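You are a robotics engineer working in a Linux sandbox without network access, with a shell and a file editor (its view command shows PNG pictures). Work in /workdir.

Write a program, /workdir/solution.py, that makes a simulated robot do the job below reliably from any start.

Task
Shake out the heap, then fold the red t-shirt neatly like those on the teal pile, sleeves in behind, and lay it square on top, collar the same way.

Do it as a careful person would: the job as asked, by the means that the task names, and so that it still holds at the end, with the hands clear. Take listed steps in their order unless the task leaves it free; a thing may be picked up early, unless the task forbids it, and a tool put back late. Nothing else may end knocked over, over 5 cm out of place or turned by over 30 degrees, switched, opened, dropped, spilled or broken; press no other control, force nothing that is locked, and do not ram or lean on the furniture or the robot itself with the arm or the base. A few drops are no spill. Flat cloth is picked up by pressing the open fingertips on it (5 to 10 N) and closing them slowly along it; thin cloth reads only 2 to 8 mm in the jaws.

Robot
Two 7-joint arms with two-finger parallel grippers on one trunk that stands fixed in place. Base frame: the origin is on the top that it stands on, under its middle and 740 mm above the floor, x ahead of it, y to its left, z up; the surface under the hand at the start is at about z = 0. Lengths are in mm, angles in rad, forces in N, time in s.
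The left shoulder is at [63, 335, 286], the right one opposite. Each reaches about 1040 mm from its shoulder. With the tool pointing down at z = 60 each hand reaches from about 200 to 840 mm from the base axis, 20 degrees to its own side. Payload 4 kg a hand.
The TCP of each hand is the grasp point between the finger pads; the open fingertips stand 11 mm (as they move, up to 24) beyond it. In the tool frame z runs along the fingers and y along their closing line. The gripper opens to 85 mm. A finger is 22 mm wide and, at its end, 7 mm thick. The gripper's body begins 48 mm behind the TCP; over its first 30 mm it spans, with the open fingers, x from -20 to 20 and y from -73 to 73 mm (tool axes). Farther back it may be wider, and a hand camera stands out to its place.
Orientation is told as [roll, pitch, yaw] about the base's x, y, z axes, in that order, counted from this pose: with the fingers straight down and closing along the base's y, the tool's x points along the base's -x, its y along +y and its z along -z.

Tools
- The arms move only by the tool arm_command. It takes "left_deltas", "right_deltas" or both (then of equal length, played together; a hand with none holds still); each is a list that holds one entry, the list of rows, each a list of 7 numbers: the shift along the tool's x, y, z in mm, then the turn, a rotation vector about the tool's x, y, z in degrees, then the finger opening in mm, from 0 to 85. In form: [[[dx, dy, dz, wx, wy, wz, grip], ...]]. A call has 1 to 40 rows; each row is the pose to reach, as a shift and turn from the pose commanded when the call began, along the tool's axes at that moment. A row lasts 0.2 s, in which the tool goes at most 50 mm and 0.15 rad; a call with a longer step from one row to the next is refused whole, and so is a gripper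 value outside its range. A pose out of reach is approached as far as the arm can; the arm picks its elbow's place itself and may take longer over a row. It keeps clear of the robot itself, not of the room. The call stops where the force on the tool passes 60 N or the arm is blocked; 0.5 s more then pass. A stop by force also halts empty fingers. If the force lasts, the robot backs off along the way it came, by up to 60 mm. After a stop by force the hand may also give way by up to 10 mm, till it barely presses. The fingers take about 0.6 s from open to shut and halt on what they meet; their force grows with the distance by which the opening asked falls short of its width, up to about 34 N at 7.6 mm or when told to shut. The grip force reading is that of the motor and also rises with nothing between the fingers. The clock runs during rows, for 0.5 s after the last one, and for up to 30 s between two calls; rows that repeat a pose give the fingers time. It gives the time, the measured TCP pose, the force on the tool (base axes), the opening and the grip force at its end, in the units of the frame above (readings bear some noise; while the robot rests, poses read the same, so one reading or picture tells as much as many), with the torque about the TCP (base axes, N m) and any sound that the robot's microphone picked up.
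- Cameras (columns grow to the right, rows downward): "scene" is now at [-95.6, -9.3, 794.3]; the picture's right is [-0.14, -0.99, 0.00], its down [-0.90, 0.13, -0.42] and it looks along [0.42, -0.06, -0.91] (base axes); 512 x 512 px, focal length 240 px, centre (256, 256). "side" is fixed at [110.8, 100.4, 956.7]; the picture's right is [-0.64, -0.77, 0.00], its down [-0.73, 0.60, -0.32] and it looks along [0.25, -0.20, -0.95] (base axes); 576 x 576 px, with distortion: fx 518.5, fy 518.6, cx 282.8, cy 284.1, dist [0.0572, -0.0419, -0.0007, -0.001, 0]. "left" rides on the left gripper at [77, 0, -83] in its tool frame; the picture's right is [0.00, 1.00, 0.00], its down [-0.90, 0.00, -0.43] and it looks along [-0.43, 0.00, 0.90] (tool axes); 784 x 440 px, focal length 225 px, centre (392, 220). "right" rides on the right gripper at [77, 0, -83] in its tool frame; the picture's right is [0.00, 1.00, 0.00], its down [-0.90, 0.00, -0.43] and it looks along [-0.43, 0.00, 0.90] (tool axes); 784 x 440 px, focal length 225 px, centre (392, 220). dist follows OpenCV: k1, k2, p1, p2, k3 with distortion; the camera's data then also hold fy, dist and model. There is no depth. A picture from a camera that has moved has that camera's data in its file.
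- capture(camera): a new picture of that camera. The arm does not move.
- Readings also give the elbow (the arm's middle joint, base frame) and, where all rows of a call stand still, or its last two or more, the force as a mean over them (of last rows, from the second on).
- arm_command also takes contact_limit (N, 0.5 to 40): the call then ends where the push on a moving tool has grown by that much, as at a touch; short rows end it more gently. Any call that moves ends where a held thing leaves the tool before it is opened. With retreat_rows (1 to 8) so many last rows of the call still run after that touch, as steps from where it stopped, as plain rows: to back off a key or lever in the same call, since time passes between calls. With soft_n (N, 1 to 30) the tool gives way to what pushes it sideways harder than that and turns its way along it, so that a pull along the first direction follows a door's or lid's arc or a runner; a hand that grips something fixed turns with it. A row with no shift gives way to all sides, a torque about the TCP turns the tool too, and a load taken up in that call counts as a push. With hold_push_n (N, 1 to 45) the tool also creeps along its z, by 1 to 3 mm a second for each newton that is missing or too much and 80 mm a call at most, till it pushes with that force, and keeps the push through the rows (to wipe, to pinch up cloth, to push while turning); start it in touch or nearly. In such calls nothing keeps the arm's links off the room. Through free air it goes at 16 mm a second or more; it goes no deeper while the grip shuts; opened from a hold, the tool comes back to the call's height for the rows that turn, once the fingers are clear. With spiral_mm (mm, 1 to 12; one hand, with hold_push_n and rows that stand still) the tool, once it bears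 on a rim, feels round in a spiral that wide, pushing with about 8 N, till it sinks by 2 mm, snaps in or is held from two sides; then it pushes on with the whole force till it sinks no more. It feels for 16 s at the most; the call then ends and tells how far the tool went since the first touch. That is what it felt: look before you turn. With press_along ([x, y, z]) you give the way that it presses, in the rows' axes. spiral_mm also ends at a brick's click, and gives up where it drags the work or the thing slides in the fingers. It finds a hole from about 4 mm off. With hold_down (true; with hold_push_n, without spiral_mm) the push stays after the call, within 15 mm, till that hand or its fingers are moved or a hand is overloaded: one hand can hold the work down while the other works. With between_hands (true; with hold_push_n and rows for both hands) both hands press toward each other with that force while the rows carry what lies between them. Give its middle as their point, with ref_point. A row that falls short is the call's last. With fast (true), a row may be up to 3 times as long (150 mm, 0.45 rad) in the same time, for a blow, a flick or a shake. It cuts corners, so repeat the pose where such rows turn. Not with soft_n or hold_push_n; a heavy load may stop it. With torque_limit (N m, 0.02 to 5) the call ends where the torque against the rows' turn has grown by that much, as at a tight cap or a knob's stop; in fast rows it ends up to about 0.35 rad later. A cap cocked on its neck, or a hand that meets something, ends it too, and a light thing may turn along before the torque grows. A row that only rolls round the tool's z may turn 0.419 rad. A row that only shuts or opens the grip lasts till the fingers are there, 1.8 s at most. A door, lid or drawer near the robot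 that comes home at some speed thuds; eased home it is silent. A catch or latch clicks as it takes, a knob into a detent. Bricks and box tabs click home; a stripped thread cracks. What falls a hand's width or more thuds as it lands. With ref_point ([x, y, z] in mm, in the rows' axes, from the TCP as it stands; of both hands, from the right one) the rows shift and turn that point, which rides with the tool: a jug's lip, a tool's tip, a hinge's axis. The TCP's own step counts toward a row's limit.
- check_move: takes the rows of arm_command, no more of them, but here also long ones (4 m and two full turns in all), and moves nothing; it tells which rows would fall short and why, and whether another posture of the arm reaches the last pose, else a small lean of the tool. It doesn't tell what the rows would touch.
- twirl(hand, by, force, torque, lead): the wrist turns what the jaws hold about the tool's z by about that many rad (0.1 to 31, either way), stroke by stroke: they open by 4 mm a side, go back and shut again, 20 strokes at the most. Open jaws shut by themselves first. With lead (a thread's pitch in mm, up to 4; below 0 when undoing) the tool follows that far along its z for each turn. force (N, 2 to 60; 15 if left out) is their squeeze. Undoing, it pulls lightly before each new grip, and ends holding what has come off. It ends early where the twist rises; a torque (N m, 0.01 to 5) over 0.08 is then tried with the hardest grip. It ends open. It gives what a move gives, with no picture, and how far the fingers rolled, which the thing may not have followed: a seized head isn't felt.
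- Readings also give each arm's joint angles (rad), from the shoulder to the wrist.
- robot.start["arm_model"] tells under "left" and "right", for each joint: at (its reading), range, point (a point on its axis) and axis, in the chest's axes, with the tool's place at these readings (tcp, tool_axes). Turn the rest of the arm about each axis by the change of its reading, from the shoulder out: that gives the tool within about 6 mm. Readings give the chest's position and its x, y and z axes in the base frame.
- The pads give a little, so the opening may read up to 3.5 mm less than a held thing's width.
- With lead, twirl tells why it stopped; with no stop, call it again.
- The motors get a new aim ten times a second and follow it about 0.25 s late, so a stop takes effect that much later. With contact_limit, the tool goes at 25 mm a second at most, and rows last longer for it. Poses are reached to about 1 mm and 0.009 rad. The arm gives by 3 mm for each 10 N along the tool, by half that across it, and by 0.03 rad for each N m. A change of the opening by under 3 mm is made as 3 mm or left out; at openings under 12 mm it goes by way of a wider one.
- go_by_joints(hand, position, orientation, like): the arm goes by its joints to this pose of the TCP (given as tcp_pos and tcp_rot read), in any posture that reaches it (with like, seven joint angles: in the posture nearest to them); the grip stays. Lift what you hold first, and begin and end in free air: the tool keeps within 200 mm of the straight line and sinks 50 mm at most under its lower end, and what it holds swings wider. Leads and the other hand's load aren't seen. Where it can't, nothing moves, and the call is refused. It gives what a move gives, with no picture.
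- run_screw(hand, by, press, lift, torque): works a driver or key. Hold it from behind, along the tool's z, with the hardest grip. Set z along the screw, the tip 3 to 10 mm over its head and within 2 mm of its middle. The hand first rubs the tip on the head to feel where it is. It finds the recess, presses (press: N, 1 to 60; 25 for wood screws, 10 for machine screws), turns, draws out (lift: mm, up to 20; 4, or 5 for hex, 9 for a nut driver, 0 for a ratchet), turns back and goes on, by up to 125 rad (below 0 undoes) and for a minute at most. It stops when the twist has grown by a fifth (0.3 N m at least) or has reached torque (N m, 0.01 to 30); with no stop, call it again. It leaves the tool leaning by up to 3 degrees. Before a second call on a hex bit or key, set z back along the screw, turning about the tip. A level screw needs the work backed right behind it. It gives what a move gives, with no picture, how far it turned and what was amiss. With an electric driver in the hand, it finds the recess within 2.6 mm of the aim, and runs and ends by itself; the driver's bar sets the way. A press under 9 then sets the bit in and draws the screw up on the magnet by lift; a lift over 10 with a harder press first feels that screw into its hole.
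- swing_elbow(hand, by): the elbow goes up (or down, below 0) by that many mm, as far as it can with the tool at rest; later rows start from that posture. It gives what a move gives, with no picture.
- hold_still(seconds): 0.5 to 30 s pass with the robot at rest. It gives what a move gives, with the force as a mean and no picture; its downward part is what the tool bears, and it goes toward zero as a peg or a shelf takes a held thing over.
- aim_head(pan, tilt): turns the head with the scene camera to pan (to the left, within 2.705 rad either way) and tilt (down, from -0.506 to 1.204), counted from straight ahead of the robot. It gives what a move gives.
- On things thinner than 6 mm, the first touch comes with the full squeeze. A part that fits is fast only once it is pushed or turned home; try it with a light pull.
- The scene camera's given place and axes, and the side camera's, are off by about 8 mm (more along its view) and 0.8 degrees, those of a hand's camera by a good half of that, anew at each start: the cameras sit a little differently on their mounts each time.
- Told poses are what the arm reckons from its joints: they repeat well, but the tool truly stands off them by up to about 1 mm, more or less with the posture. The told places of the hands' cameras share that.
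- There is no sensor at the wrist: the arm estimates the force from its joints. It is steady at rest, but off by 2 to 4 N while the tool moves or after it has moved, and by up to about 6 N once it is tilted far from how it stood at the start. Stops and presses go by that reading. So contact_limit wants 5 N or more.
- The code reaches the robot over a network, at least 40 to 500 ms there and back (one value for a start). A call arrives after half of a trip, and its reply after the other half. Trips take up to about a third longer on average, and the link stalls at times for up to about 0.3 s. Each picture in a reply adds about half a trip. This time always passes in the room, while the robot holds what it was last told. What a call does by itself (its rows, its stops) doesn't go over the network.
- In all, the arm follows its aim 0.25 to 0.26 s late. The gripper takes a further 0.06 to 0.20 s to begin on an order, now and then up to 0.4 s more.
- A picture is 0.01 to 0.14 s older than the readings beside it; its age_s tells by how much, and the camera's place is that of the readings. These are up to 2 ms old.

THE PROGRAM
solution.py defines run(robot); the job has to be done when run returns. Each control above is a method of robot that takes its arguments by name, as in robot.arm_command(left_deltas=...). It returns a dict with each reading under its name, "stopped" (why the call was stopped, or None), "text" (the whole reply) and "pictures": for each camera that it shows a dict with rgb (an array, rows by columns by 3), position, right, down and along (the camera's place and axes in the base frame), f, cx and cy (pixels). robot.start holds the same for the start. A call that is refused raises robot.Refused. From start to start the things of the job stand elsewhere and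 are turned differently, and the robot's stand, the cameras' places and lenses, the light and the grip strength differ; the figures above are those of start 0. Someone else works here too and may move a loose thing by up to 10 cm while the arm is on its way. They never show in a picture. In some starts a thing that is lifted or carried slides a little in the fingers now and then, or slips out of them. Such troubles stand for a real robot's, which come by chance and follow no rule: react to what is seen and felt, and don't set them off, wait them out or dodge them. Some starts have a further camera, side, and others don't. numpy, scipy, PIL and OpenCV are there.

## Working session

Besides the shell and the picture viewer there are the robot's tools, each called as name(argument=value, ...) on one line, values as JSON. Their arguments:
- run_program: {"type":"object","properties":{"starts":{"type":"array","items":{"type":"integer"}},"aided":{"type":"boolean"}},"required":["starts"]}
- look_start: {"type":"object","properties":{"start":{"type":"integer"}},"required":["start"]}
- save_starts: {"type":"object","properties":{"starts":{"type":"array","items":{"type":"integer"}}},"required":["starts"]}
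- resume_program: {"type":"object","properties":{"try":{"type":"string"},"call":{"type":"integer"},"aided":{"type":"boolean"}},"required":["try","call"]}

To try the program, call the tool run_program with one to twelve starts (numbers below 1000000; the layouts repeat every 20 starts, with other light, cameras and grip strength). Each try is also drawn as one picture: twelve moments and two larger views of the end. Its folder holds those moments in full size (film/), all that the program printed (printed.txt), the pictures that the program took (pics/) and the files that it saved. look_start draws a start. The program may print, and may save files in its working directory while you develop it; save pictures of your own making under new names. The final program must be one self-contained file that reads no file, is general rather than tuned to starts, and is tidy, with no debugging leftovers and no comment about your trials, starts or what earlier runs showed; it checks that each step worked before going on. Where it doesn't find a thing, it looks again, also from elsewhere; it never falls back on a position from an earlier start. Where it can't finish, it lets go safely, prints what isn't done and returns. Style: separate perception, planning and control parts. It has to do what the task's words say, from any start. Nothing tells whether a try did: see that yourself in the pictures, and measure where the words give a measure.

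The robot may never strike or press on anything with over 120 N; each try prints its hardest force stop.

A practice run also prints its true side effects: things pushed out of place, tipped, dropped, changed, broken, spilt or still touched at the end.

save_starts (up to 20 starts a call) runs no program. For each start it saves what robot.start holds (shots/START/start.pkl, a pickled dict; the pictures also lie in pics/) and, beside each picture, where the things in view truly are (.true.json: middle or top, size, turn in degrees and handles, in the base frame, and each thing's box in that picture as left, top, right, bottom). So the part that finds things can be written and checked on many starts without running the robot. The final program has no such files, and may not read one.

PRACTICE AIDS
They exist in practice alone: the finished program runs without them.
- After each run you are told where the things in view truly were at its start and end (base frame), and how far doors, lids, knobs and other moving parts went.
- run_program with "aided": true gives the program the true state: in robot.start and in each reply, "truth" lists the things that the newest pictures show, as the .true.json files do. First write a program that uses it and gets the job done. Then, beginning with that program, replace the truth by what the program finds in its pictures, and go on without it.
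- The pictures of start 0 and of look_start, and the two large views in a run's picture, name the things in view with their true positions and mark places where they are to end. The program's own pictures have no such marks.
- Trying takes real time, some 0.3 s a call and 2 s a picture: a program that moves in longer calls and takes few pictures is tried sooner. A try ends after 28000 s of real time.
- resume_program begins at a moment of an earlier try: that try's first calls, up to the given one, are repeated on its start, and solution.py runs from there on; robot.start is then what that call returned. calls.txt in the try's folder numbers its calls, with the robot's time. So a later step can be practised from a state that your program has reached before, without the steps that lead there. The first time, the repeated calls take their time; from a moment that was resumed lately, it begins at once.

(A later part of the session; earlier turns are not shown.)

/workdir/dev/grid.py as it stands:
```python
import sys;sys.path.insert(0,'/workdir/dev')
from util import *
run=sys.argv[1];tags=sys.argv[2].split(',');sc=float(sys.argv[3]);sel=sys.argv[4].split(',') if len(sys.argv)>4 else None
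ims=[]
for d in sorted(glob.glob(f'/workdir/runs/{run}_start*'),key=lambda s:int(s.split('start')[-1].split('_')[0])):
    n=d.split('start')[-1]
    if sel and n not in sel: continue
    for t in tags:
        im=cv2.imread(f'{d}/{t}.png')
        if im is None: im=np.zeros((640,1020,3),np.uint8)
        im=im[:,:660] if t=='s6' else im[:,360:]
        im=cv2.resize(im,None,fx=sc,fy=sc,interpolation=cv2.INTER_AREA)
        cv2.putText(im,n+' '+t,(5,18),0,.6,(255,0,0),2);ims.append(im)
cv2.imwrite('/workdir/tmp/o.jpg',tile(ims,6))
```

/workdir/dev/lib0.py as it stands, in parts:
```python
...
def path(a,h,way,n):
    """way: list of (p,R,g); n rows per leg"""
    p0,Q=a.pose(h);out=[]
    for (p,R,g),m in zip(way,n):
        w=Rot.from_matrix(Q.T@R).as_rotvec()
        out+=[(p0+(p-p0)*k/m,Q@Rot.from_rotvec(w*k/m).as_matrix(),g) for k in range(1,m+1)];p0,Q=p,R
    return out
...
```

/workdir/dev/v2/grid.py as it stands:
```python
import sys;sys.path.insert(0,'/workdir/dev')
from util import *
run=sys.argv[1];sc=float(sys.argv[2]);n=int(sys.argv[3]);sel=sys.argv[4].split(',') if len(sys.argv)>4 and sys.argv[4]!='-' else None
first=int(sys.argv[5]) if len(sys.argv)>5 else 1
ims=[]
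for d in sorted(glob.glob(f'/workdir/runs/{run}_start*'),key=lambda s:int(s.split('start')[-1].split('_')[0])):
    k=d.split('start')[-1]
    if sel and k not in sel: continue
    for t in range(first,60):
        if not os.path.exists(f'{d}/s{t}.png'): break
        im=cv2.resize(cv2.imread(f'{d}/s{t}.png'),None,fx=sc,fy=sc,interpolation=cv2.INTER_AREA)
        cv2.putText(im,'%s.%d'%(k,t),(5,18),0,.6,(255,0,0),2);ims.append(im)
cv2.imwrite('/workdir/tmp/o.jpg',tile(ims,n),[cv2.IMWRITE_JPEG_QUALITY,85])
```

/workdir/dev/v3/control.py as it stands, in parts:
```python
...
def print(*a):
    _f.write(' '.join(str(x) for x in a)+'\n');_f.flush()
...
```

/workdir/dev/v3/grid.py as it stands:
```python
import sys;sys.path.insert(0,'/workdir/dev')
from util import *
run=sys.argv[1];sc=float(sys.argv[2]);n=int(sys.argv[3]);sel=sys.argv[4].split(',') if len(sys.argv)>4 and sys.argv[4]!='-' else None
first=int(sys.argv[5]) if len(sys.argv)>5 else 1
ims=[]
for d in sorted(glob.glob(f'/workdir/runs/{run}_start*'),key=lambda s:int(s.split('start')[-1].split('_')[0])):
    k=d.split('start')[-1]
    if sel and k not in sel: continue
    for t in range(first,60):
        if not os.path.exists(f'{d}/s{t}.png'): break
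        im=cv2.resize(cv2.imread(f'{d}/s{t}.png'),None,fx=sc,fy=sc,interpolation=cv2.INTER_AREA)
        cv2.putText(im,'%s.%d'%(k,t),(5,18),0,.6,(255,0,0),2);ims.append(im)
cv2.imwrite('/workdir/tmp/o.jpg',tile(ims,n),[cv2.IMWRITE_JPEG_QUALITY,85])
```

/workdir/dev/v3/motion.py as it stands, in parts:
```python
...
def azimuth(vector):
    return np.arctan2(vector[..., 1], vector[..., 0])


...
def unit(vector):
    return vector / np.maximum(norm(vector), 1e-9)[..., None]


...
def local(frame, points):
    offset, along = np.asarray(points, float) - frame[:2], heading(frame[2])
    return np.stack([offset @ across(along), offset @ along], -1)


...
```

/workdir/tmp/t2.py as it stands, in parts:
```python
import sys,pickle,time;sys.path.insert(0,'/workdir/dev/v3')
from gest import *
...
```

run_program(starts=[0,3,4,5,6,7,10,12,14,16,17,18], aided=true)

```text
start 0: the program ran to its end; ended at 278 s after 95 calls; force stops 0; side effects: none; picture: runs/013_start0/film.png
truly, at the start (base frame, mm): small red t-shirt middle [196.0, -40.0, 33.0], its own corners (two of the hem, then the upper outer ends) [[121.0, -44.0, 2.0], [182.0, -39.0, 2.0], [236.0, -142.0, 1.0], [141.0, 30.0, 1.0]], the middle of its top edge [279.0, -53.0, 9.0], 19% lying open
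truly, at the end (base frame, mm): small red t-shirt middle [340.0, 487.0, 61.0], its own corners (two of the hem, then the upper outer ends) [[308.0, 517.0, 43.0], [282.0, 505.0, 47.0], [373.0, 470.0, 63.0], [323.0, 468.0, 43.0]], the middle of its top edge [259.0, 453.0, 43.0], 26% lying open; folded teal t-shirt middle [342.0, 458.0, 31.0], turned 103.0 degrees; folded teal t-shirt middle [343.0, 448.0, 10.0], turned 101.0 degrees

start 3: the program ran to its end; ended at 326 s after 109 calls; force stops 0; side effects: none; picture: runs/013_start3/film.png
truly, at the start (base frame, mm): small red t-shirt middle [184.0, -60.0, 33.0], its own corners (two of the hem, then the upper outer ends) [[259.0, -56.0, 2.0], [198.0, -61.0, 2.0], [144.0, 42.0, 1.0], [239.0, -130.0, 1.0]], the middle of its top edge [101.0, -47.0, 9.0], 20% lying open
truly, at the end (base frame, mm): small red t-shirt middle [319.0, 430.0, 58.0], its own corners (two of the hem, then the upper outer ends) [[285.0, 403.0, 61.0], [230.0, 487.0, 70.0], [290.0, 440.0, 47.0], [278.0, 486.0, 63.0]], the middle of its top edge [233.0, 405.0, 43.0], 23% lying open; folded teal t-shirt middle [334.0, 429.0, 31.0], turned 110.0 degrees; folded teal t-shirt middle [337.0, 424.0, 10.0], turned 108.0 degrees

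start 4: the program ran to its end; ended at 218 s after 72 calls; force stops 0; side effects: child tee is still touched; picture: runs/013_start4/film.png
truly, at the start (base frame, mm): small red t-shirt middle [196.0, -40.0, 33.0], its own corners (two of the hem, then the upper outer ends) [[121.0, -44.0, 2.0], [182.0, -39.0, 2.0], [236.0, -142.0, 1.0], [141.0, 30.0, 1.0]], the middle of its top edge [279.0, -53.0, 9.0], 19% lying open; folded teal t-shirt middle [335.0, 443.0, 31.0], turned 99.0 degrees; folded teal t-shirt middle [335.0, 435.0, 10.0], turned 96.0 degrees
truly, at the end (base frame, mm): small red t-shirt middle [458.0, -13.0, 8.0], its own corners (two of the hem, then the upper outer ends) [[409.0, -241.0, 10.0], [355.0, -205.0, 12.0], [547.0, 69.0, 9.0], [497.0, 89.0, 28.0]], the middle of its top edge [509.0, 165.0, 4.0], 51% lying open; folded teal t-shirt middle [335.0, 435.0, 10.0], turned 96.0 degrees; folded teal t-shirt middle [335.0, 443.0, 31.0], turned 99.0 degrees

start 5: the program ran to its end; ended at 152 s after 52 calls; force stops 0; side effects: none; picture: runs/013_start5/film.png
truly, at the start (base frame, mm): small red t-shirt middle [196.0, -40.0, 33.0], its own corners (two of the hem, then the upper outer ends) [[121.0, -44.0, 2.0], [182.0, -39.0, 2.0], [236.0, -142.0, 1.0], [141.0, 30.0, 1.0]], the middle of its top edge [279.0, -53.0, 9.0], 19% lying open; folded teal t-shirt middle [343.0, 419.0, 31.0], turned 72.0 degrees; folded teal t-shirt middle [344.0, 414.0, 10.0], turned 69.0 degrees
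truly, at the end (base frame, mm): small red t-shirt middle [436.0, -29.0, 8.0], its own corners (two of the hem, then the upper outer ends) [[571.0, -171.0, 2.0], [293.0, -107.0, 2.0], [272.0, 6.0, 7.0], [639.0, -29.0, 1.0]], the middle of its top edge [423.0, -126.0, 6.0], 55% lying open; folded teal t-shirt middle [343.0, 419.0, 31.0], turned 72.0 degrees; folded teal t-shirt middle [344.0, 414.0, 10.0], turned 69.0 degrees

start 6: the program ran to its end; ended at 385 s after 123 calls; force stops 0; side effects: none; picture: runs/013_start6/film.png
truly, at the start (base frame, mm): small red t-shirt middle [184.0, -60.0, 33.0], its own corners (two of the hem, then the upper outer ends) [[259.0, -56.0, 2.0], [198.0, -61.0, 2.0], [144.0, 42.0, 1.0], [239.0, -130.0, 1.0]], the middle of its top edge [101.0, -47.0, 9.0], 20% lying open
truly, at the end (base frame, mm): small red t-shirt middle [367.0, 426.0, 51.0], its own corners (two of the hem, then the upper outer ends) [[359.0, 322.0, 18.0], [366.0, 461.0, 46.0], [351.0, 427.0, 45.0], [333.0, 494.0, 48.0]], the middle of its top edge [250.0, 449.0, 43.0], 31% lying open; folded teal t-shirt middle [341.0, 444.0, 31.0], turned 86.0 degrees; folded teal t-shirt middle [343.0, 445.0, 10.0], turned 83.0 degrees

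start 7: the program ran to its end; ended at 200 s after 69 calls; force stops 0; side effects: none; picture: runs/013_start7/film.png
truly, at the start (base frame, mm): small red t-shirt middle [196.0, -40.0, 33.0], its own corners (two of the hem, then the upper outer ends) [[121.0, -44.0, 2.0], [182.0, -39.0, 2.0], [236.0, -142.0, 1.0], [141.0, 30.0, 1.0]], the middle of its top edge [279.0, -53.0, 9.0], 19% lying open; folded teal t-shirt middle [344.0, 374.0, 31.0], turned 118.0 degrees; folded teal t-shirt middle [348.0, 376.0, 10.0], turned 115.0 degrees
truly, at the end (base frame, mm): small red t-shirt middle [429.0, -35.0, 7.0], its own corners (two of the hem, then the upper outer ends) [[265.0, 77.0, 2.0], [578.0, 86.0, 10.0], [590.0, 3.0, 28.0], [211.0, -43.0, 1.0]], the middle of its top edge [428.0, 66.0, 6.0], 53% lying open; folded teal t-shirt middle [344.0, 374.0, 31.0], turned 118.0 degrees; folded teal t-shirt middle [348.0, 376.0, 10.0], turned 115.0 degrees

start 10: the program ran to its end; ended at 320 s after 103 calls; force stops 0; side effects: child tee is still touched; picture: runs/013_start10/film.png
truly, at the start (base frame, mm): small red t-shirt middle [196.0, -40.0, 33.0], its own corners (two of the hem, then the upper outer ends) [[121.0, -44.0, 2.0], [182.0, -39.0, 2.0], [236.0, -142.0, 1.0], [141.0, 30.0, 1.0]], the middle of its top edge [279.0, -53.0, 9.0], 19% lying open; folded teal t-shirt middle [356.0, 338.0, 31.0], turned 70.0 degrees; folded teal t-shirt middle [358.0, 331.0, 10.0], turned 67.0 degrees
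truly, at the end (base frame, mm): small red t-shirt middle [370.0, 311.0, 37.0], its own corners (two of the hem, then the upper outer ends) [[266.0, 248.0, 2.0], [312.0, 365.0, 45.0], [341.0, 318.0, 45.0], [285.0, 150.0, 12.0]], the middle of its top edge [258.0, 354.0, 55.0], 38% lying open; folded teal t-shirt middle [352.0, 364.0, 10.0], turned 62.0 degrees; folded teal t-shirt middle [347.0, 375.0, 31.0], turned 67.0 degrees

start 12: the program ran to its end; ended at 174 s after 67 calls; force stops 0; side effects: none; picture: runs/013_start12/film.png
truly, at the start (base frame, mm): small red t-shirt middle [184.0, -60.0, 33.0], its own corners (two of the hem, then the upper outer ends) [[259.0, -56.0, 2.0], [198.0, -61.0, 2.0], [144.0, 42.0, 1.0], [239.0, -130.0, 1.0]], the middle of its top edge [101.0, -47.0, 9.0], 20% lying open; folded teal t-shirt middle [351.0, 407.0, 31.0], turned 118.0 degrees
truly, at the end (base frame, mm): small red t-shirt middle [405.0, -150.0, 9.0], its own corners (two of the hem, then the upper outer ends) [[530.0, -282.0, 2.0], [242.0, -186.0, 14.0], [232.0, -119.0, 1.0], [539.0, -176.0, 26.0]], the middle of its top edge [379.0, -212.0, 28.0], 45% lying open; folded teal t-shirt middle [351.0, 407.0, 31.0], turned 118.0 degrees; folded teal t-shirt middle [355.0, 409.0, 10.0], turned 115.0 degrees

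start 14: the program ran to its end; ended at 274 s after 90 calls; force stops 0; side effects: child tee is still touched; picture: runs/013_start14/film.png
truly, at the start (base frame, mm): small red t-shirt middle [184.0, -60.0, 33.0], its own corners (two of the hem, then the upper outer ends) [[259.0, -56.0, 2.0], [198.0, -61.0, 2.0], [144.0, 42.0, 1.0], [239.0, -130.0, 1.0]], the middle of its top edge [101.0, -47.0, 9.0], 20% lying open; folded teal t-shirt middle [347.0, 346.0, 31.0], turned 64.0 degrees; folded teal t-shirt middle [349.0, 337.0, 10.0], turned 61.0 degrees
truly, at the end (base frame, mm): small red t-shirt middle [358.0, 313.0, 37.0], its own corners (two of the hem, then the upper outer ends) [[243.0, 227.0, 2.0], [318.0, 416.0, 45.0], [329.0, 331.0, 43.0], [230.0, 163.0, 7.0]], the middle of its top edge [254.0, 390.0, 45.0], 43% lying open; folded teal t-shirt middle [348.0, 370.0, 31.0], turned 68.0 degrees; folded teal t-shirt middle [351.0, 357.0, 10.0], turned 64.0 degrees

start 16: the program ran to its end; ended at 278 s after 95 calls; force stops 0; side effects: none; picture: runs/013_start16/film.png
truly, at the start (base frame, mm): small red t-shirt middle [184.0, -60.0, 33.0], its own corners (two of the hem, then the upper outer ends) [[259.0, -56.0, 2.0], [198.0, -61.0, 2.0], [144.0, 42.0, 1.0], [239.0, -130.0, 1.0]], the middle of its top edge [101.0, -47.0, 9.0], 20% lying open
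truly, at the end (base frame, mm): small red t-shirt middle [371.0, 396.0, 59.0], its own corners (two of the hem, then the upper outer ends) [[372.0, 335.0, 46.0], [263.0, 390.0, 43.0], [364.0, 356.0, 50.0], [349.0, 341.0, 43.0]], the middle of its top edge [261.0, 358.0, 59.0], 26% lying open; folded teal t-shirt middle [353.0, 396.0, 31.0], turned 107.0 degrees; folded teal t-shirt middle [353.0, 380.0, 10.0], turned 104.0 degrees

start 17: the program ran to its end; ended at 336 s after 126 calls; force stops 0; side effects: none; picture: runs/013_start17/film.png
truly, at the start (base frame, mm): small red t-shirt middle [196.0, -40.0, 33.0], its own corners (two of the hem, then the upper outer ends) [[121.0, -44.0, 2.0], [182.0, -39.0, 2.0], [236.0, -142.0, 1.0], [141.0, 30.0, 1.0]], the middle of its top edge [279.0, -53.0, 9.0], 19% lying open
truly, at the end (base frame, mm): small red t-shirt middle [442.0, -45.0, 4.0], its own corners (two of the hem, then the upper outer ends) [[284.0, -266.0, 4.0], [604.0, -260.0, 2.0], [634.0, 93.0, 11.0], [274.0, 48.0, 1.0]], the middle of its top edge [436.0, 149.0, 2.0], 92% lying open

start 18: the program ran to its end; ended at 189 s after 67 calls; force stops 0; side effects: none; picture: runs/013_start18/film.png
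truly, at the start (base frame, mm): small red t-shirt middle [184.0, -60.0, 33.0], its own corners (two of the hem, then the upper outer ends) [[259.0, -56.0, 2.0], [198.0, -61.0, 2.0], [144.0, 42.0, 1.0], [239.0, -130.0, 1.0]], the middle of its top edge [101.0, -47.0, 9.0], 20% lying open
truly, at the end (base frame, mm): small red t-shirt middle [397.0, -149.0, 10.0], its own corners (two of the hem, then the upper outer ends) [[524.0, -275.0, 2.0], [233.0, -172.0, 15.0], [223.0, -75.0, 1.0], [549.0, -219.0, 27.0]], the middle of its top edge [385.0, -179.0, 19.0], 43% lying open; folded teal t-shirt middle [346.0, 386.0, 31.0], turned 108.0 degrees; folded teal t-shirt middle [348.0, 379.0, 10.0], turned 105.0 degrees
```

```bash
cd /workdir; for k in 0 3 4 5 6 7 10 12 14 16 17 18; do echo "== $k"; grep -E '!|TROUBLE|Error|REFUSED|Trouble:' runs/013_start$k/log.txt | cut -c1-200; done; python3 dev/v3/grid.py 013 .42 7 5,7,10,12,14,16,17,18
```

```text
== 0
REFUSED it found no way there; nothing moved
== 3
REFUSED it found no way there; nothing moved
== 4
REFUSED it found no way there; nothing moved
control.Trouble: the fingers closed on nothing
== 5
control.Trouble: no collar
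== 6
== 7
REFUSED it found no way there; nothing moved
control.Trouble: no collar
== 10
    ! stopped in row 3 (left hand): the held thing left the tool; the commanded pose is now the measured one
TROUBLE stopped in row 3 (left hand): the held thing left the tool; the commanded pose is now the measured one
control.Trouble: the fingers closed on nothing
== 12
control.Trouble: no collar
== 14
control.Trouble: the fingers closed on nothing
== 16
== 17
REFUSED it found no way there; nothing moved
control.Trouble: not flat
== 18
control.Trouble: no collar
```

View /workdir/tmp/o.jpg

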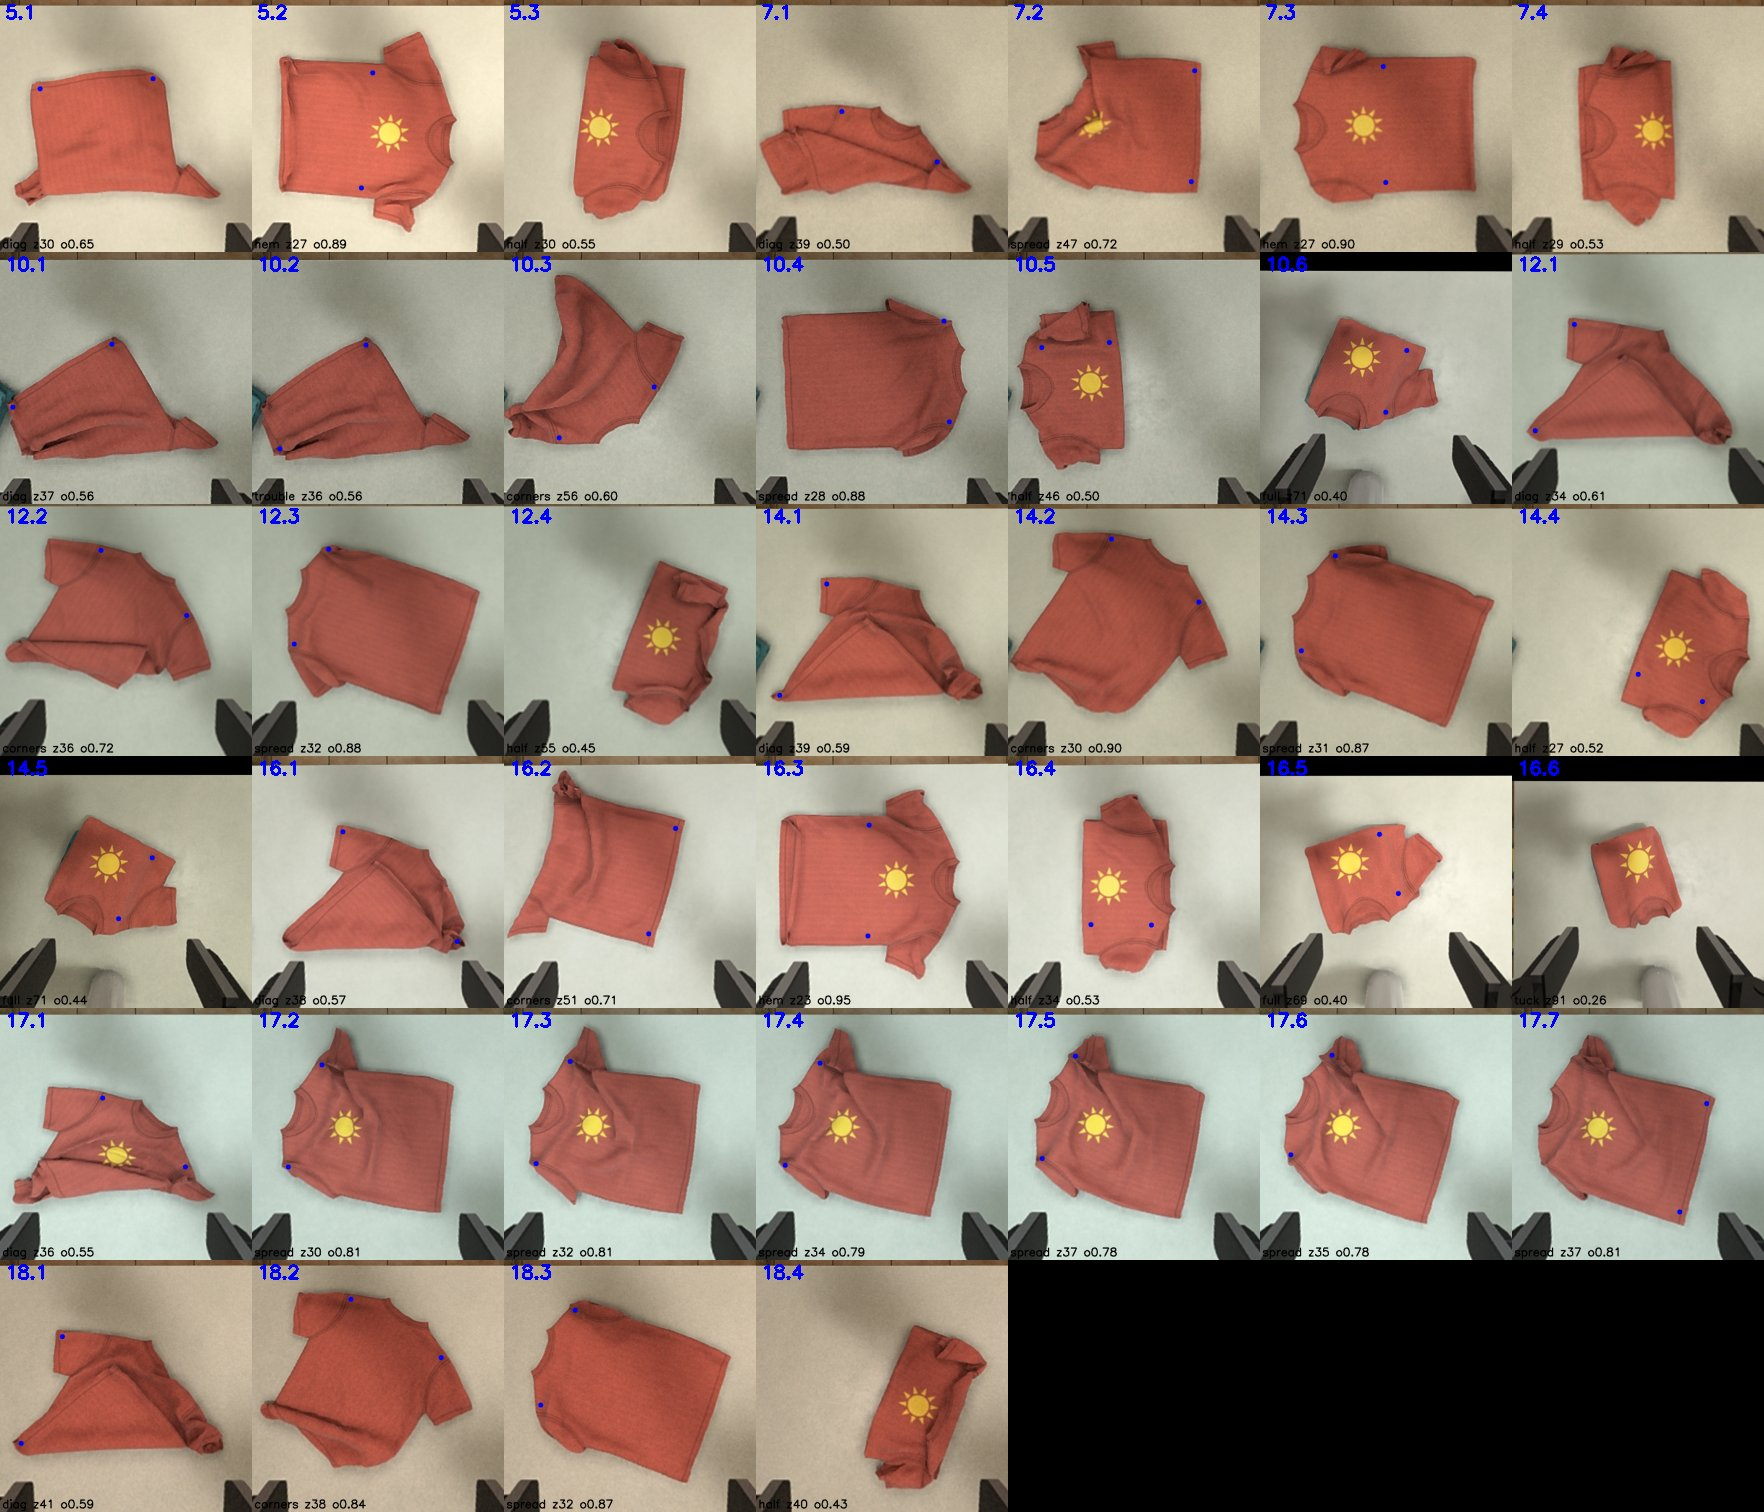

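```bash
cd /workdir; python3 dev/v3/grid.py 013 .42 7 0,3,4,6; python3 -c "
import cv2,numpy as np,glob
a=[]
for k in (0,3,6,16):
    s=sorted(glob.glob(f'runs/013_start{k}/s[0-9]*.png'),key=lambda f:int(f.split('/s')[-1][:-4]));a.append(np.vstack([cv2.imread(f)[100:520,90:510] for f in s[-2:]]))
cv2.imwrite('tmp/o2.jpg',np.hstack(a))"; for k in 0 3 6; do grep -v '^      q' runs/013_start$k/log.txt | grep -A12 'GESTURE C' | cut -c1-170 | grep -E 'pinch|ease| C |scene'; done;  grep -v '^      q' runs/013_start4/log.txt | tail -18 | cut -c1-170 | head -8
```

```text
GESTURE C ['left', 'right'] clearance 35 cost 25
#85 pinch 2 real 84.0 clk 250.1  l [314, -200, 34] F[0, -2, 7] w8.1/16.4 r [441, -252, 33] F[-1, -1, 7] w7.5/12.1
#86 ease 3 real 20.0 clk 251.3  l [314, -199, 35] F[-1, -1, 2] w7.5/14.9 r [440, -253, 36] F[0, 0, 1] w6.9/10.1
#87 C 22 real 66.6 clk 256.9  l [440, 552, 269] F[-3, -2, 0] w6.9/11.2 r [464, 409, 265] F[-2, 0, -2] w5.7/5.6
#88 scene {'own_corners': [[323.0, 521.0, 43.0], [435.0, 536.0, 217.0], [459.0, 502.0, 121.0], [432.0, 484.0, 189.0]], 'neck': [435.0, 488.0, 226.0], 'lies_open': 0.19, '
#89 C 10 real 33.5 clk 259.8  l [247, 510, 90] F[0, -1, 1] w6.9/11.3 r [279, 371, 92] F[0, 0, 0] w5.7/5.7
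#90 release 4 real 15.4 clk 261.6  l [228, 507, 125] F[0, -3, 1] w41.7/0.0 r [260, 367, 126] F[-1, -1, -2] w42.3/0.0
GESTURE C ['left', 'right'] clearance 34 cost 22
#99 pinch 2 real 49.7 clk 298.8  l [568, 125, 33] F[2, -1, 13] w9.6/21.7 r [440, 174, 32] F[0, -1, 11] w10.8/20.2
#100 ease 3 real 17.1 clk 300.2  l [567, 126, 34] F[2, 1, 4] w9.2/20.9 r [439, 173, 35] F[1, 1, 5] w10.0/18.0
#101 C 25 real 70.5 clk 306.7  l [427, 537, 264] F[2, 0, -1] w8.0/18.1 r [466, 396, 262] F[0, 4, 0] w7.6/13.2
#102 scene {'own_corners': [[460.0, 468.0, 227.0], [420.0, 556.0, 250.0], [438.0, 496.0, 203.0], [440.0, 542.0, 207.0]], 'neck': [419.0, 466.0, 225.0], 'lies_open': 0.1, 
#103 C 10 real 36.1 clk 309.9  l [242, 473, 88] F[2, 1, 1] w8.0/18.2 r [286, 333, 88] F[0, 2, 0] w7.6/13.1
#104 release 4 real 15.4 clk 311.4  l [224, 466, 125] F[1, 2, -2] w42.0/0.1 r [267, 326, 122] F[-1, 1, -2] w41.6/0.0
GESTURE C ['left', 'right'] clearance 30 cost 30
#113 pinch 2 real 33.4 clk 356.5  l [576, 144, 32] F[-2, -1, 10] w7.6/18.9 r [448, 191, 32] F[1, 1, 10] w7.6/16.0
#114 ease 3 real 19.6 clk 358.0  l [575, 145, 34] F[-1, 0, 3] w7.2/17.3 r [447, 190, 33] F[2, 2, 4] w7.6/15.6
#115 C 24 real 59.0 clk 363.9  l [457, 506, 268] F[2, -2, 0] w6.4/14.4 r [441, 359, 261] F[-1, 0, 0] w6.4/12.2
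#116 scene {'own_corners': [[357.0, 326.0, 31.0], [373.0, 464.0, 51.0], [426.0, 418.0, 147.0], [450.0, 491.0, 191.0]], 'neck': [439.0, 435.0, 230.0], 'lies_open': 0.19, '
#117 C 10 real 33.1 clk 367.6  l [250, 523, 87] F[2, -2, -1] w6.0/14.3 r [249, 378, 88] F[0, 1, 1] w6.4/12.2
#118 release 4 real 14.5 clk 369.4  l [228, 525, 120] F[1, -2, 0] w42.0/0.1 r [228, 379, 124] F[-1, 0, 0] w42.4/0.0
#69 down 4 real 7.8 clk 212.5  l [445, 168, 32] F[0, 0, 1] w40.0/0.1 r [572, 110, 32] F[-1, -1, 2] w39.6/0.1
#70 press 2 real 12.4 clk 213.8  l [446, 168, 30] F[0, 0, 3] w40.0/0.1 r [572, 111, 31] F[-2, -2, 5] w40.0/0.6
#71 pinch 2 real 33.7 clk 216.5  l [446, 167, 28] F[0, -3, 6] w4.0/23.4 r [572, 111, 30] F[-3, -2, 8] w0.0/18.4
#72 ease 3 real 21.7 clk 218.1  l [446, 168, 32] F[0, -1, 0] w4.0/23.0 r [571, 112, 32] F[-1, -1, 1] w0.0/19.1
Traceback (most recent call last):
  File "solution.py", line 6, in run
    try: main(robot)
         ~~~~^^^^^^^
```

View /workdir/tmp/o.jpg

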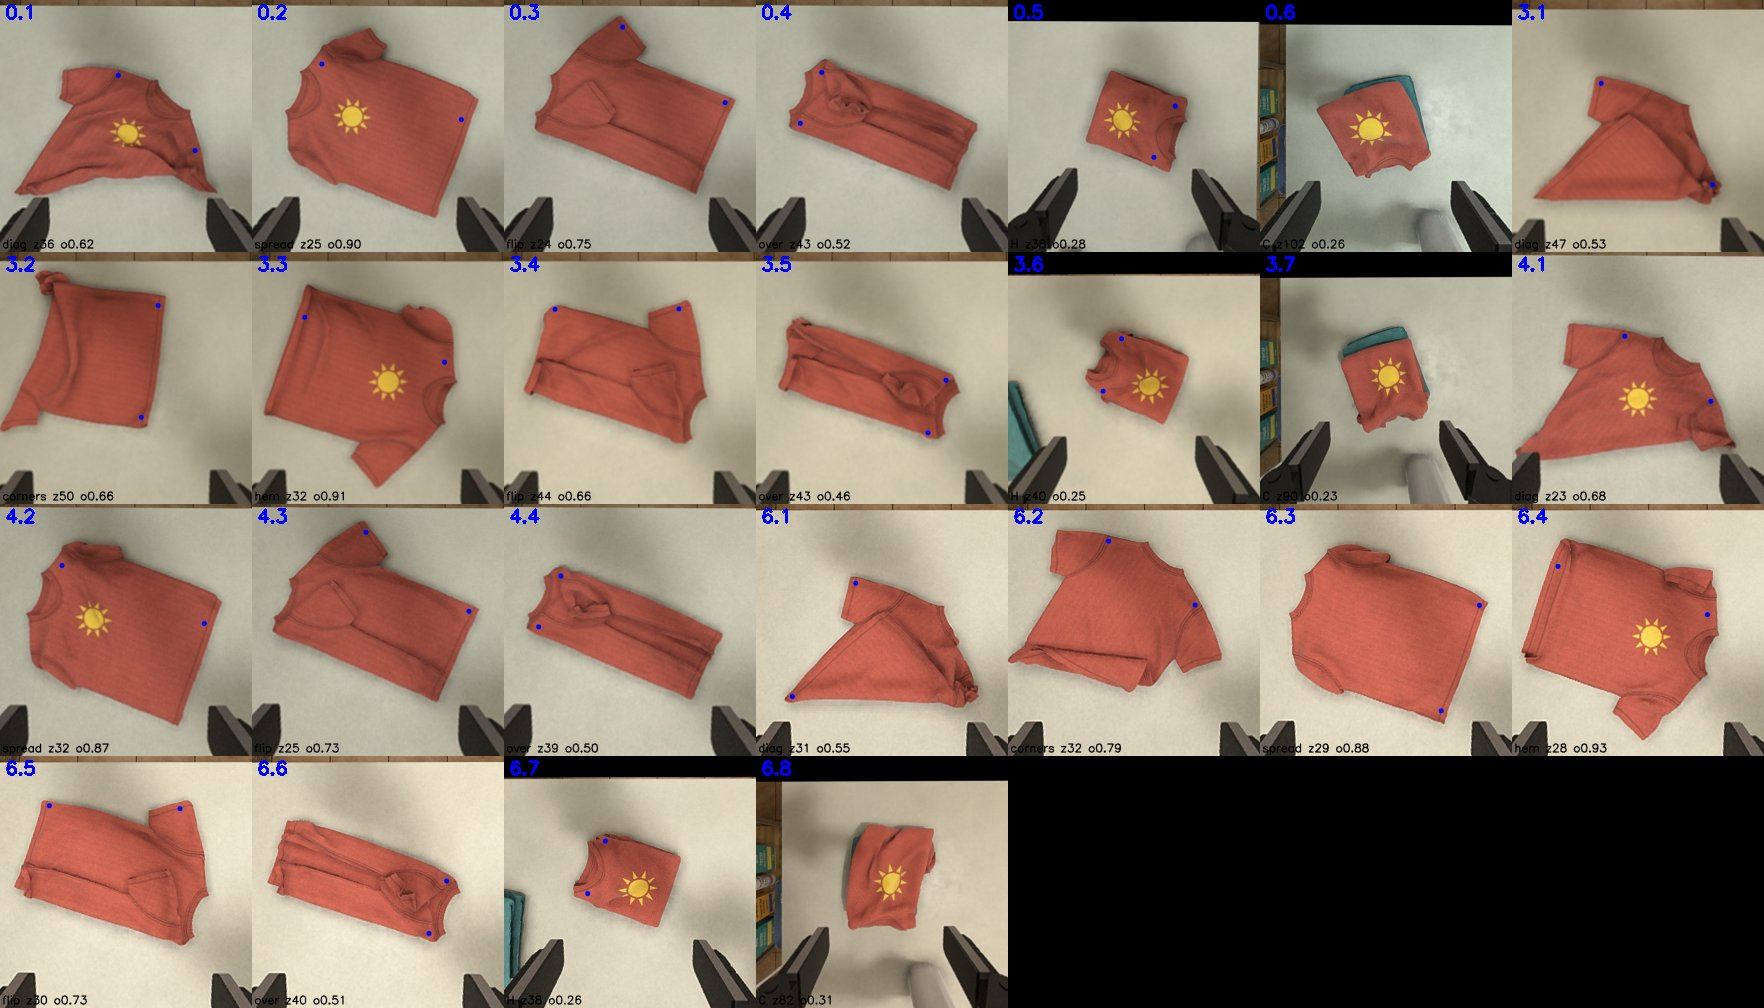

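View /workdir/tmp/o2.jpg

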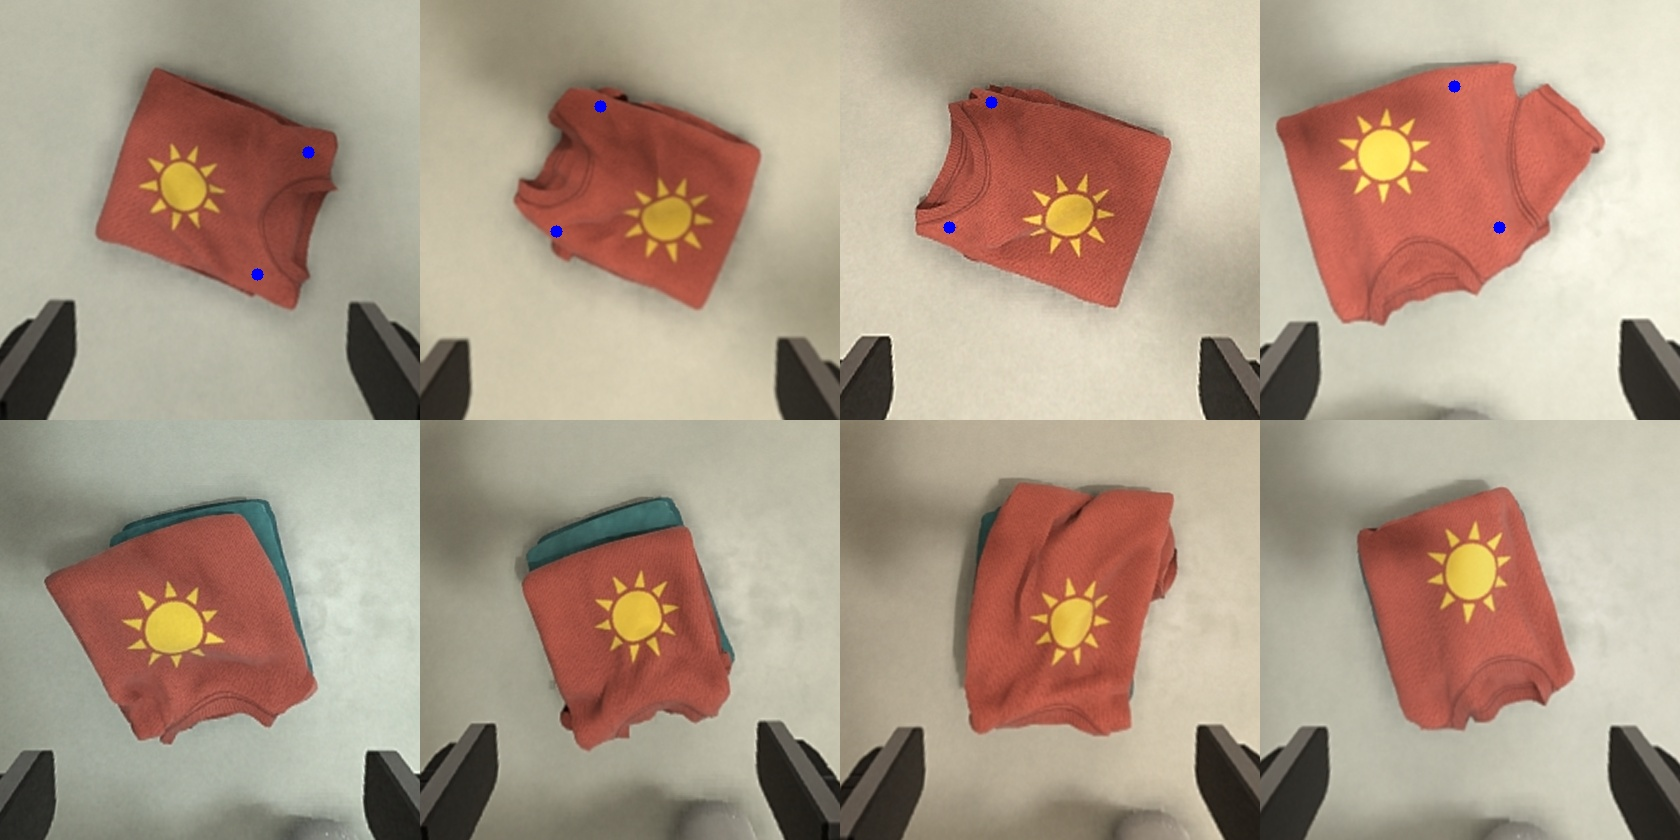

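```bash
cd /workdir; cat > tmp/h.py <<'E'
import sys,re,ast;sys.path.insert(0,'/workdir/dev/v3')
from motion import *
for k in (0,3,6):
    L=open(f'/workdir/runs/013_start{k}/log.txt').read().split('\n')
    T=[(l.split()[0],ast.literal_eval(l[l.index('{'):])) for l in L if "own_corners" in l]
    for c,t in T[-6:-2]:
        C=np.array(t['corners'])[:,:2];n=np.array(t['neck'][:2]);o=np.array(t['own_corners'])[:,:2]
        e=[C[1]-C[0],C[2]-C[1]];u=max([s*unit(x) for x in e for s in(1,-1)],key=lambda u:u@(C.mean(0)-n));f=np.r_[n-27*u,azimuth(u)]
        print(k,c,'own',local(f,o).round().tolist(),'box',local(f,C).round().tolist(),t['top_z'])
E
python3 tmp/h.py; grep -v '^      q' runs/013_start0/log.txt | grep -A14 'GESTURE H' | cut -c1-170
```

```text
0 #40 own [[-135.0, 460.0], [166.0, 423.0], [181.0, 120.0], [-141.0, 179.0]] box [[-135.0, 62.0], [-135.0, 460.0], [174.0, 426.0], [158.0, 53.0]] 25.0
0 #53 own [[166.0, 447.0], [-25.0, 439.0], [69.0, 102.0], [238.0, 104.0]] box [[-77.0, 27.0], [-77.0, 445.0], [168.0, 445.0], [247.0, 111.0]] 24.0
0 #66 own [[52.0, 442.0], [-23.0, 436.0], [68.0, 104.0], [19.0, 112.0]] box [[-77.0, 28.0], [-77.0, 444.0], [99.0, 446.0], [93.0, 40.0]] 43.0
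0 #79 own [[-48.0, 60.0], [36.0, 69.0], [-62.0, 95.0], [-26.0, 94.0]] box [[83.0, 239.0], [83.0, 27.0], [-96.0, 43.0], [-102.0, 242.0]] 38.0
3 #54 own [[-52.0, 431.0], [237.0, 357.0], [255.0, 46.0], [-132.0, 167.0]] box [[255.0, 366.0], [255.0, 46.0], [-153.0, 111.0], [-53.0, 446.0]] 32.0
3 #67 own [[-6.0, 392.0], [-113.0, 427.0], [-248.0, 116.0], [-89.0, 108.0]] box [[70.0, 422.0], [70.0, 26.0], [-248.0, 116.0], [-141.0, 419.0]] 44.0
3 #80 own [[-6.0, 386.0], [-89.0, 427.0], [-34.0, 121.0], [-82.0, 110.0]] box [[70.0, 416.0], [70.0, 24.0], [-70.0, 24.0], [-85.0, 440.0]] 43.0
3 #93 own [[-2.0, 89.0], [78.0, 39.0], [28.0, 84.0], [76.0, 92.0]] box [[-65.0, 26.0], [-65.0, 227.0], [98.0, 211.0], [70.0, 17.0]] 40.0
6 #69 own [[-34.0, 450.0], [234.0, 381.0], [248.0, 36.0], [-120.0, 116.0]] box [[248.0, 372.0], [248.0, 36.0], [-167.0, 122.0], [-31.0, 461.0]] 28.0
6 #82 own [[17.0, 442.0], [-125.0, 444.0], [-243.0, 111.0], [-72.0, 111.0]] box [[71.0, 455.0], [71.0, 28.0], [-243.0, 111.0], [-146.0, 450.0]] 30.0
6 #95 own [[20.0, 437.0], [-63.0, 436.0], [-4.0, 118.0], [-65.0, 114.0]] box [[71.0, 452.0], [71.0, 26.0], [-73.0, 30.0], [-86.0, 451.0]] 40.0
6 #108 own [[-23.0, 60.0], [58.0, 52.0], [25.0, 95.0], [58.0, 100.0]] box [[-79.0, 30.0], [-79.0, 240.0], [97.0, 229.0], [85.0, 43.0]] 38.0
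GESTURE H ['right', 'left'] clearance 36 cost 7
#67 joints right[ 0.6   1.15 -0.    0.46 -0.19  1.65 -1.  ] real 4.2 clk 200.3  l [470, 470, 234] F[-1, 0, 0] w31.5/0.1 r [572, 92, 143] F[0, 0, -1] w84.9/0.1
#68 joints left[ 0.22  0.44 -0.3   1.92  0.2   0.71 -0.24] real 3.1 clk 202.7  l [444, 145, 143] F[-1, 2, 0] w31.5/0.1 r [572, 91, 143] F[-1, 0, -1] w84.9/0.1
#69 down 4 real 9.5 clk 204.6  l [444, 146, 32] F[-3, -1, 1] w40.5/0.1 r [573, 92, 31] F[0, -1, -1] w39.9/0.7
#70 press 2 real 8.2 clk 205.6  l [444, 146, 28] F[-2, -2, 1] w40.8/0.2 r [573, 92, 29] F[-1, -4, 4] w40.5/1.2
#71 pinch 2 real 72.7 clk 211.4  l [446, 144, 28] F[-1, -2, 8] w4.5/33.6 r [572, 94, 30] F[-1, -1, 8] w3.9/11.2
#72 ease 3 real 15.2 clk 212.6  l [445, 145, 31] F[0, -1, 0] w4.5/33.7 r [572, 93, 31] F[0, 0, 2] w3.9/10.1
#73 H 16 real 39.0 clk 216.6  l [314, -195, 50] F[-2, -1, 1] w3.9/33.2 r [440, -257, 46] F[-2, -2, -1] w3.6/8.9
#74 release 4 real 17.4 clk 218.4  l [307, -212, 86] F[-2, -2, -1] w36.0/0.0 r [433, -274, 82] F[-1, -3, -1] w35.7/0.0
#75 rise 2 real 8.1 clk 219.4  l [308, -212, 143] F[-3, -2, -2] w36.0/0.1 r [434, -275, 138] F[-2, -3, -1] w35.7/0.1
#76 joints left[-0.33  0.36  0.    1.65  0.    1.12  0.03] real 5.8 clk 224.1  l [470, 470, 234] F[-1, -2, -2] w36.0/0.1 r [434, -275, 138] F[-2, -3, -2] w35.7/0.1
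#77 joints right[ 0.5   0.17  0.    1.76  0.05  1.13 -0.52] real 3.8 clk 227.7  l [470, 470, 234] F[-1, -2, -2] w36.0/0.0 r [410, -154, 284] F[0, 1, 0] w35.7/0.0
#78 open 2 real 1.6 clk 229.3  l [470, 470, 234] F[-1, -2, -2] w36.0/0.0 r [410, -154, 284] F[0, 1, 0] w84.9/0.0
#79 right {'own_corners': [[415.0, -248.0, 9.0], [339.0, -212.0, 5.0], [440.0, -219.0, 18.0], [406.0, -208.0, 5.0]], 'neck': [359.0, -263.0, 2.0], 'lies_open': 0.28, 'top
GESTURE C ['left', 'right'] clearance 35 cost 25
```

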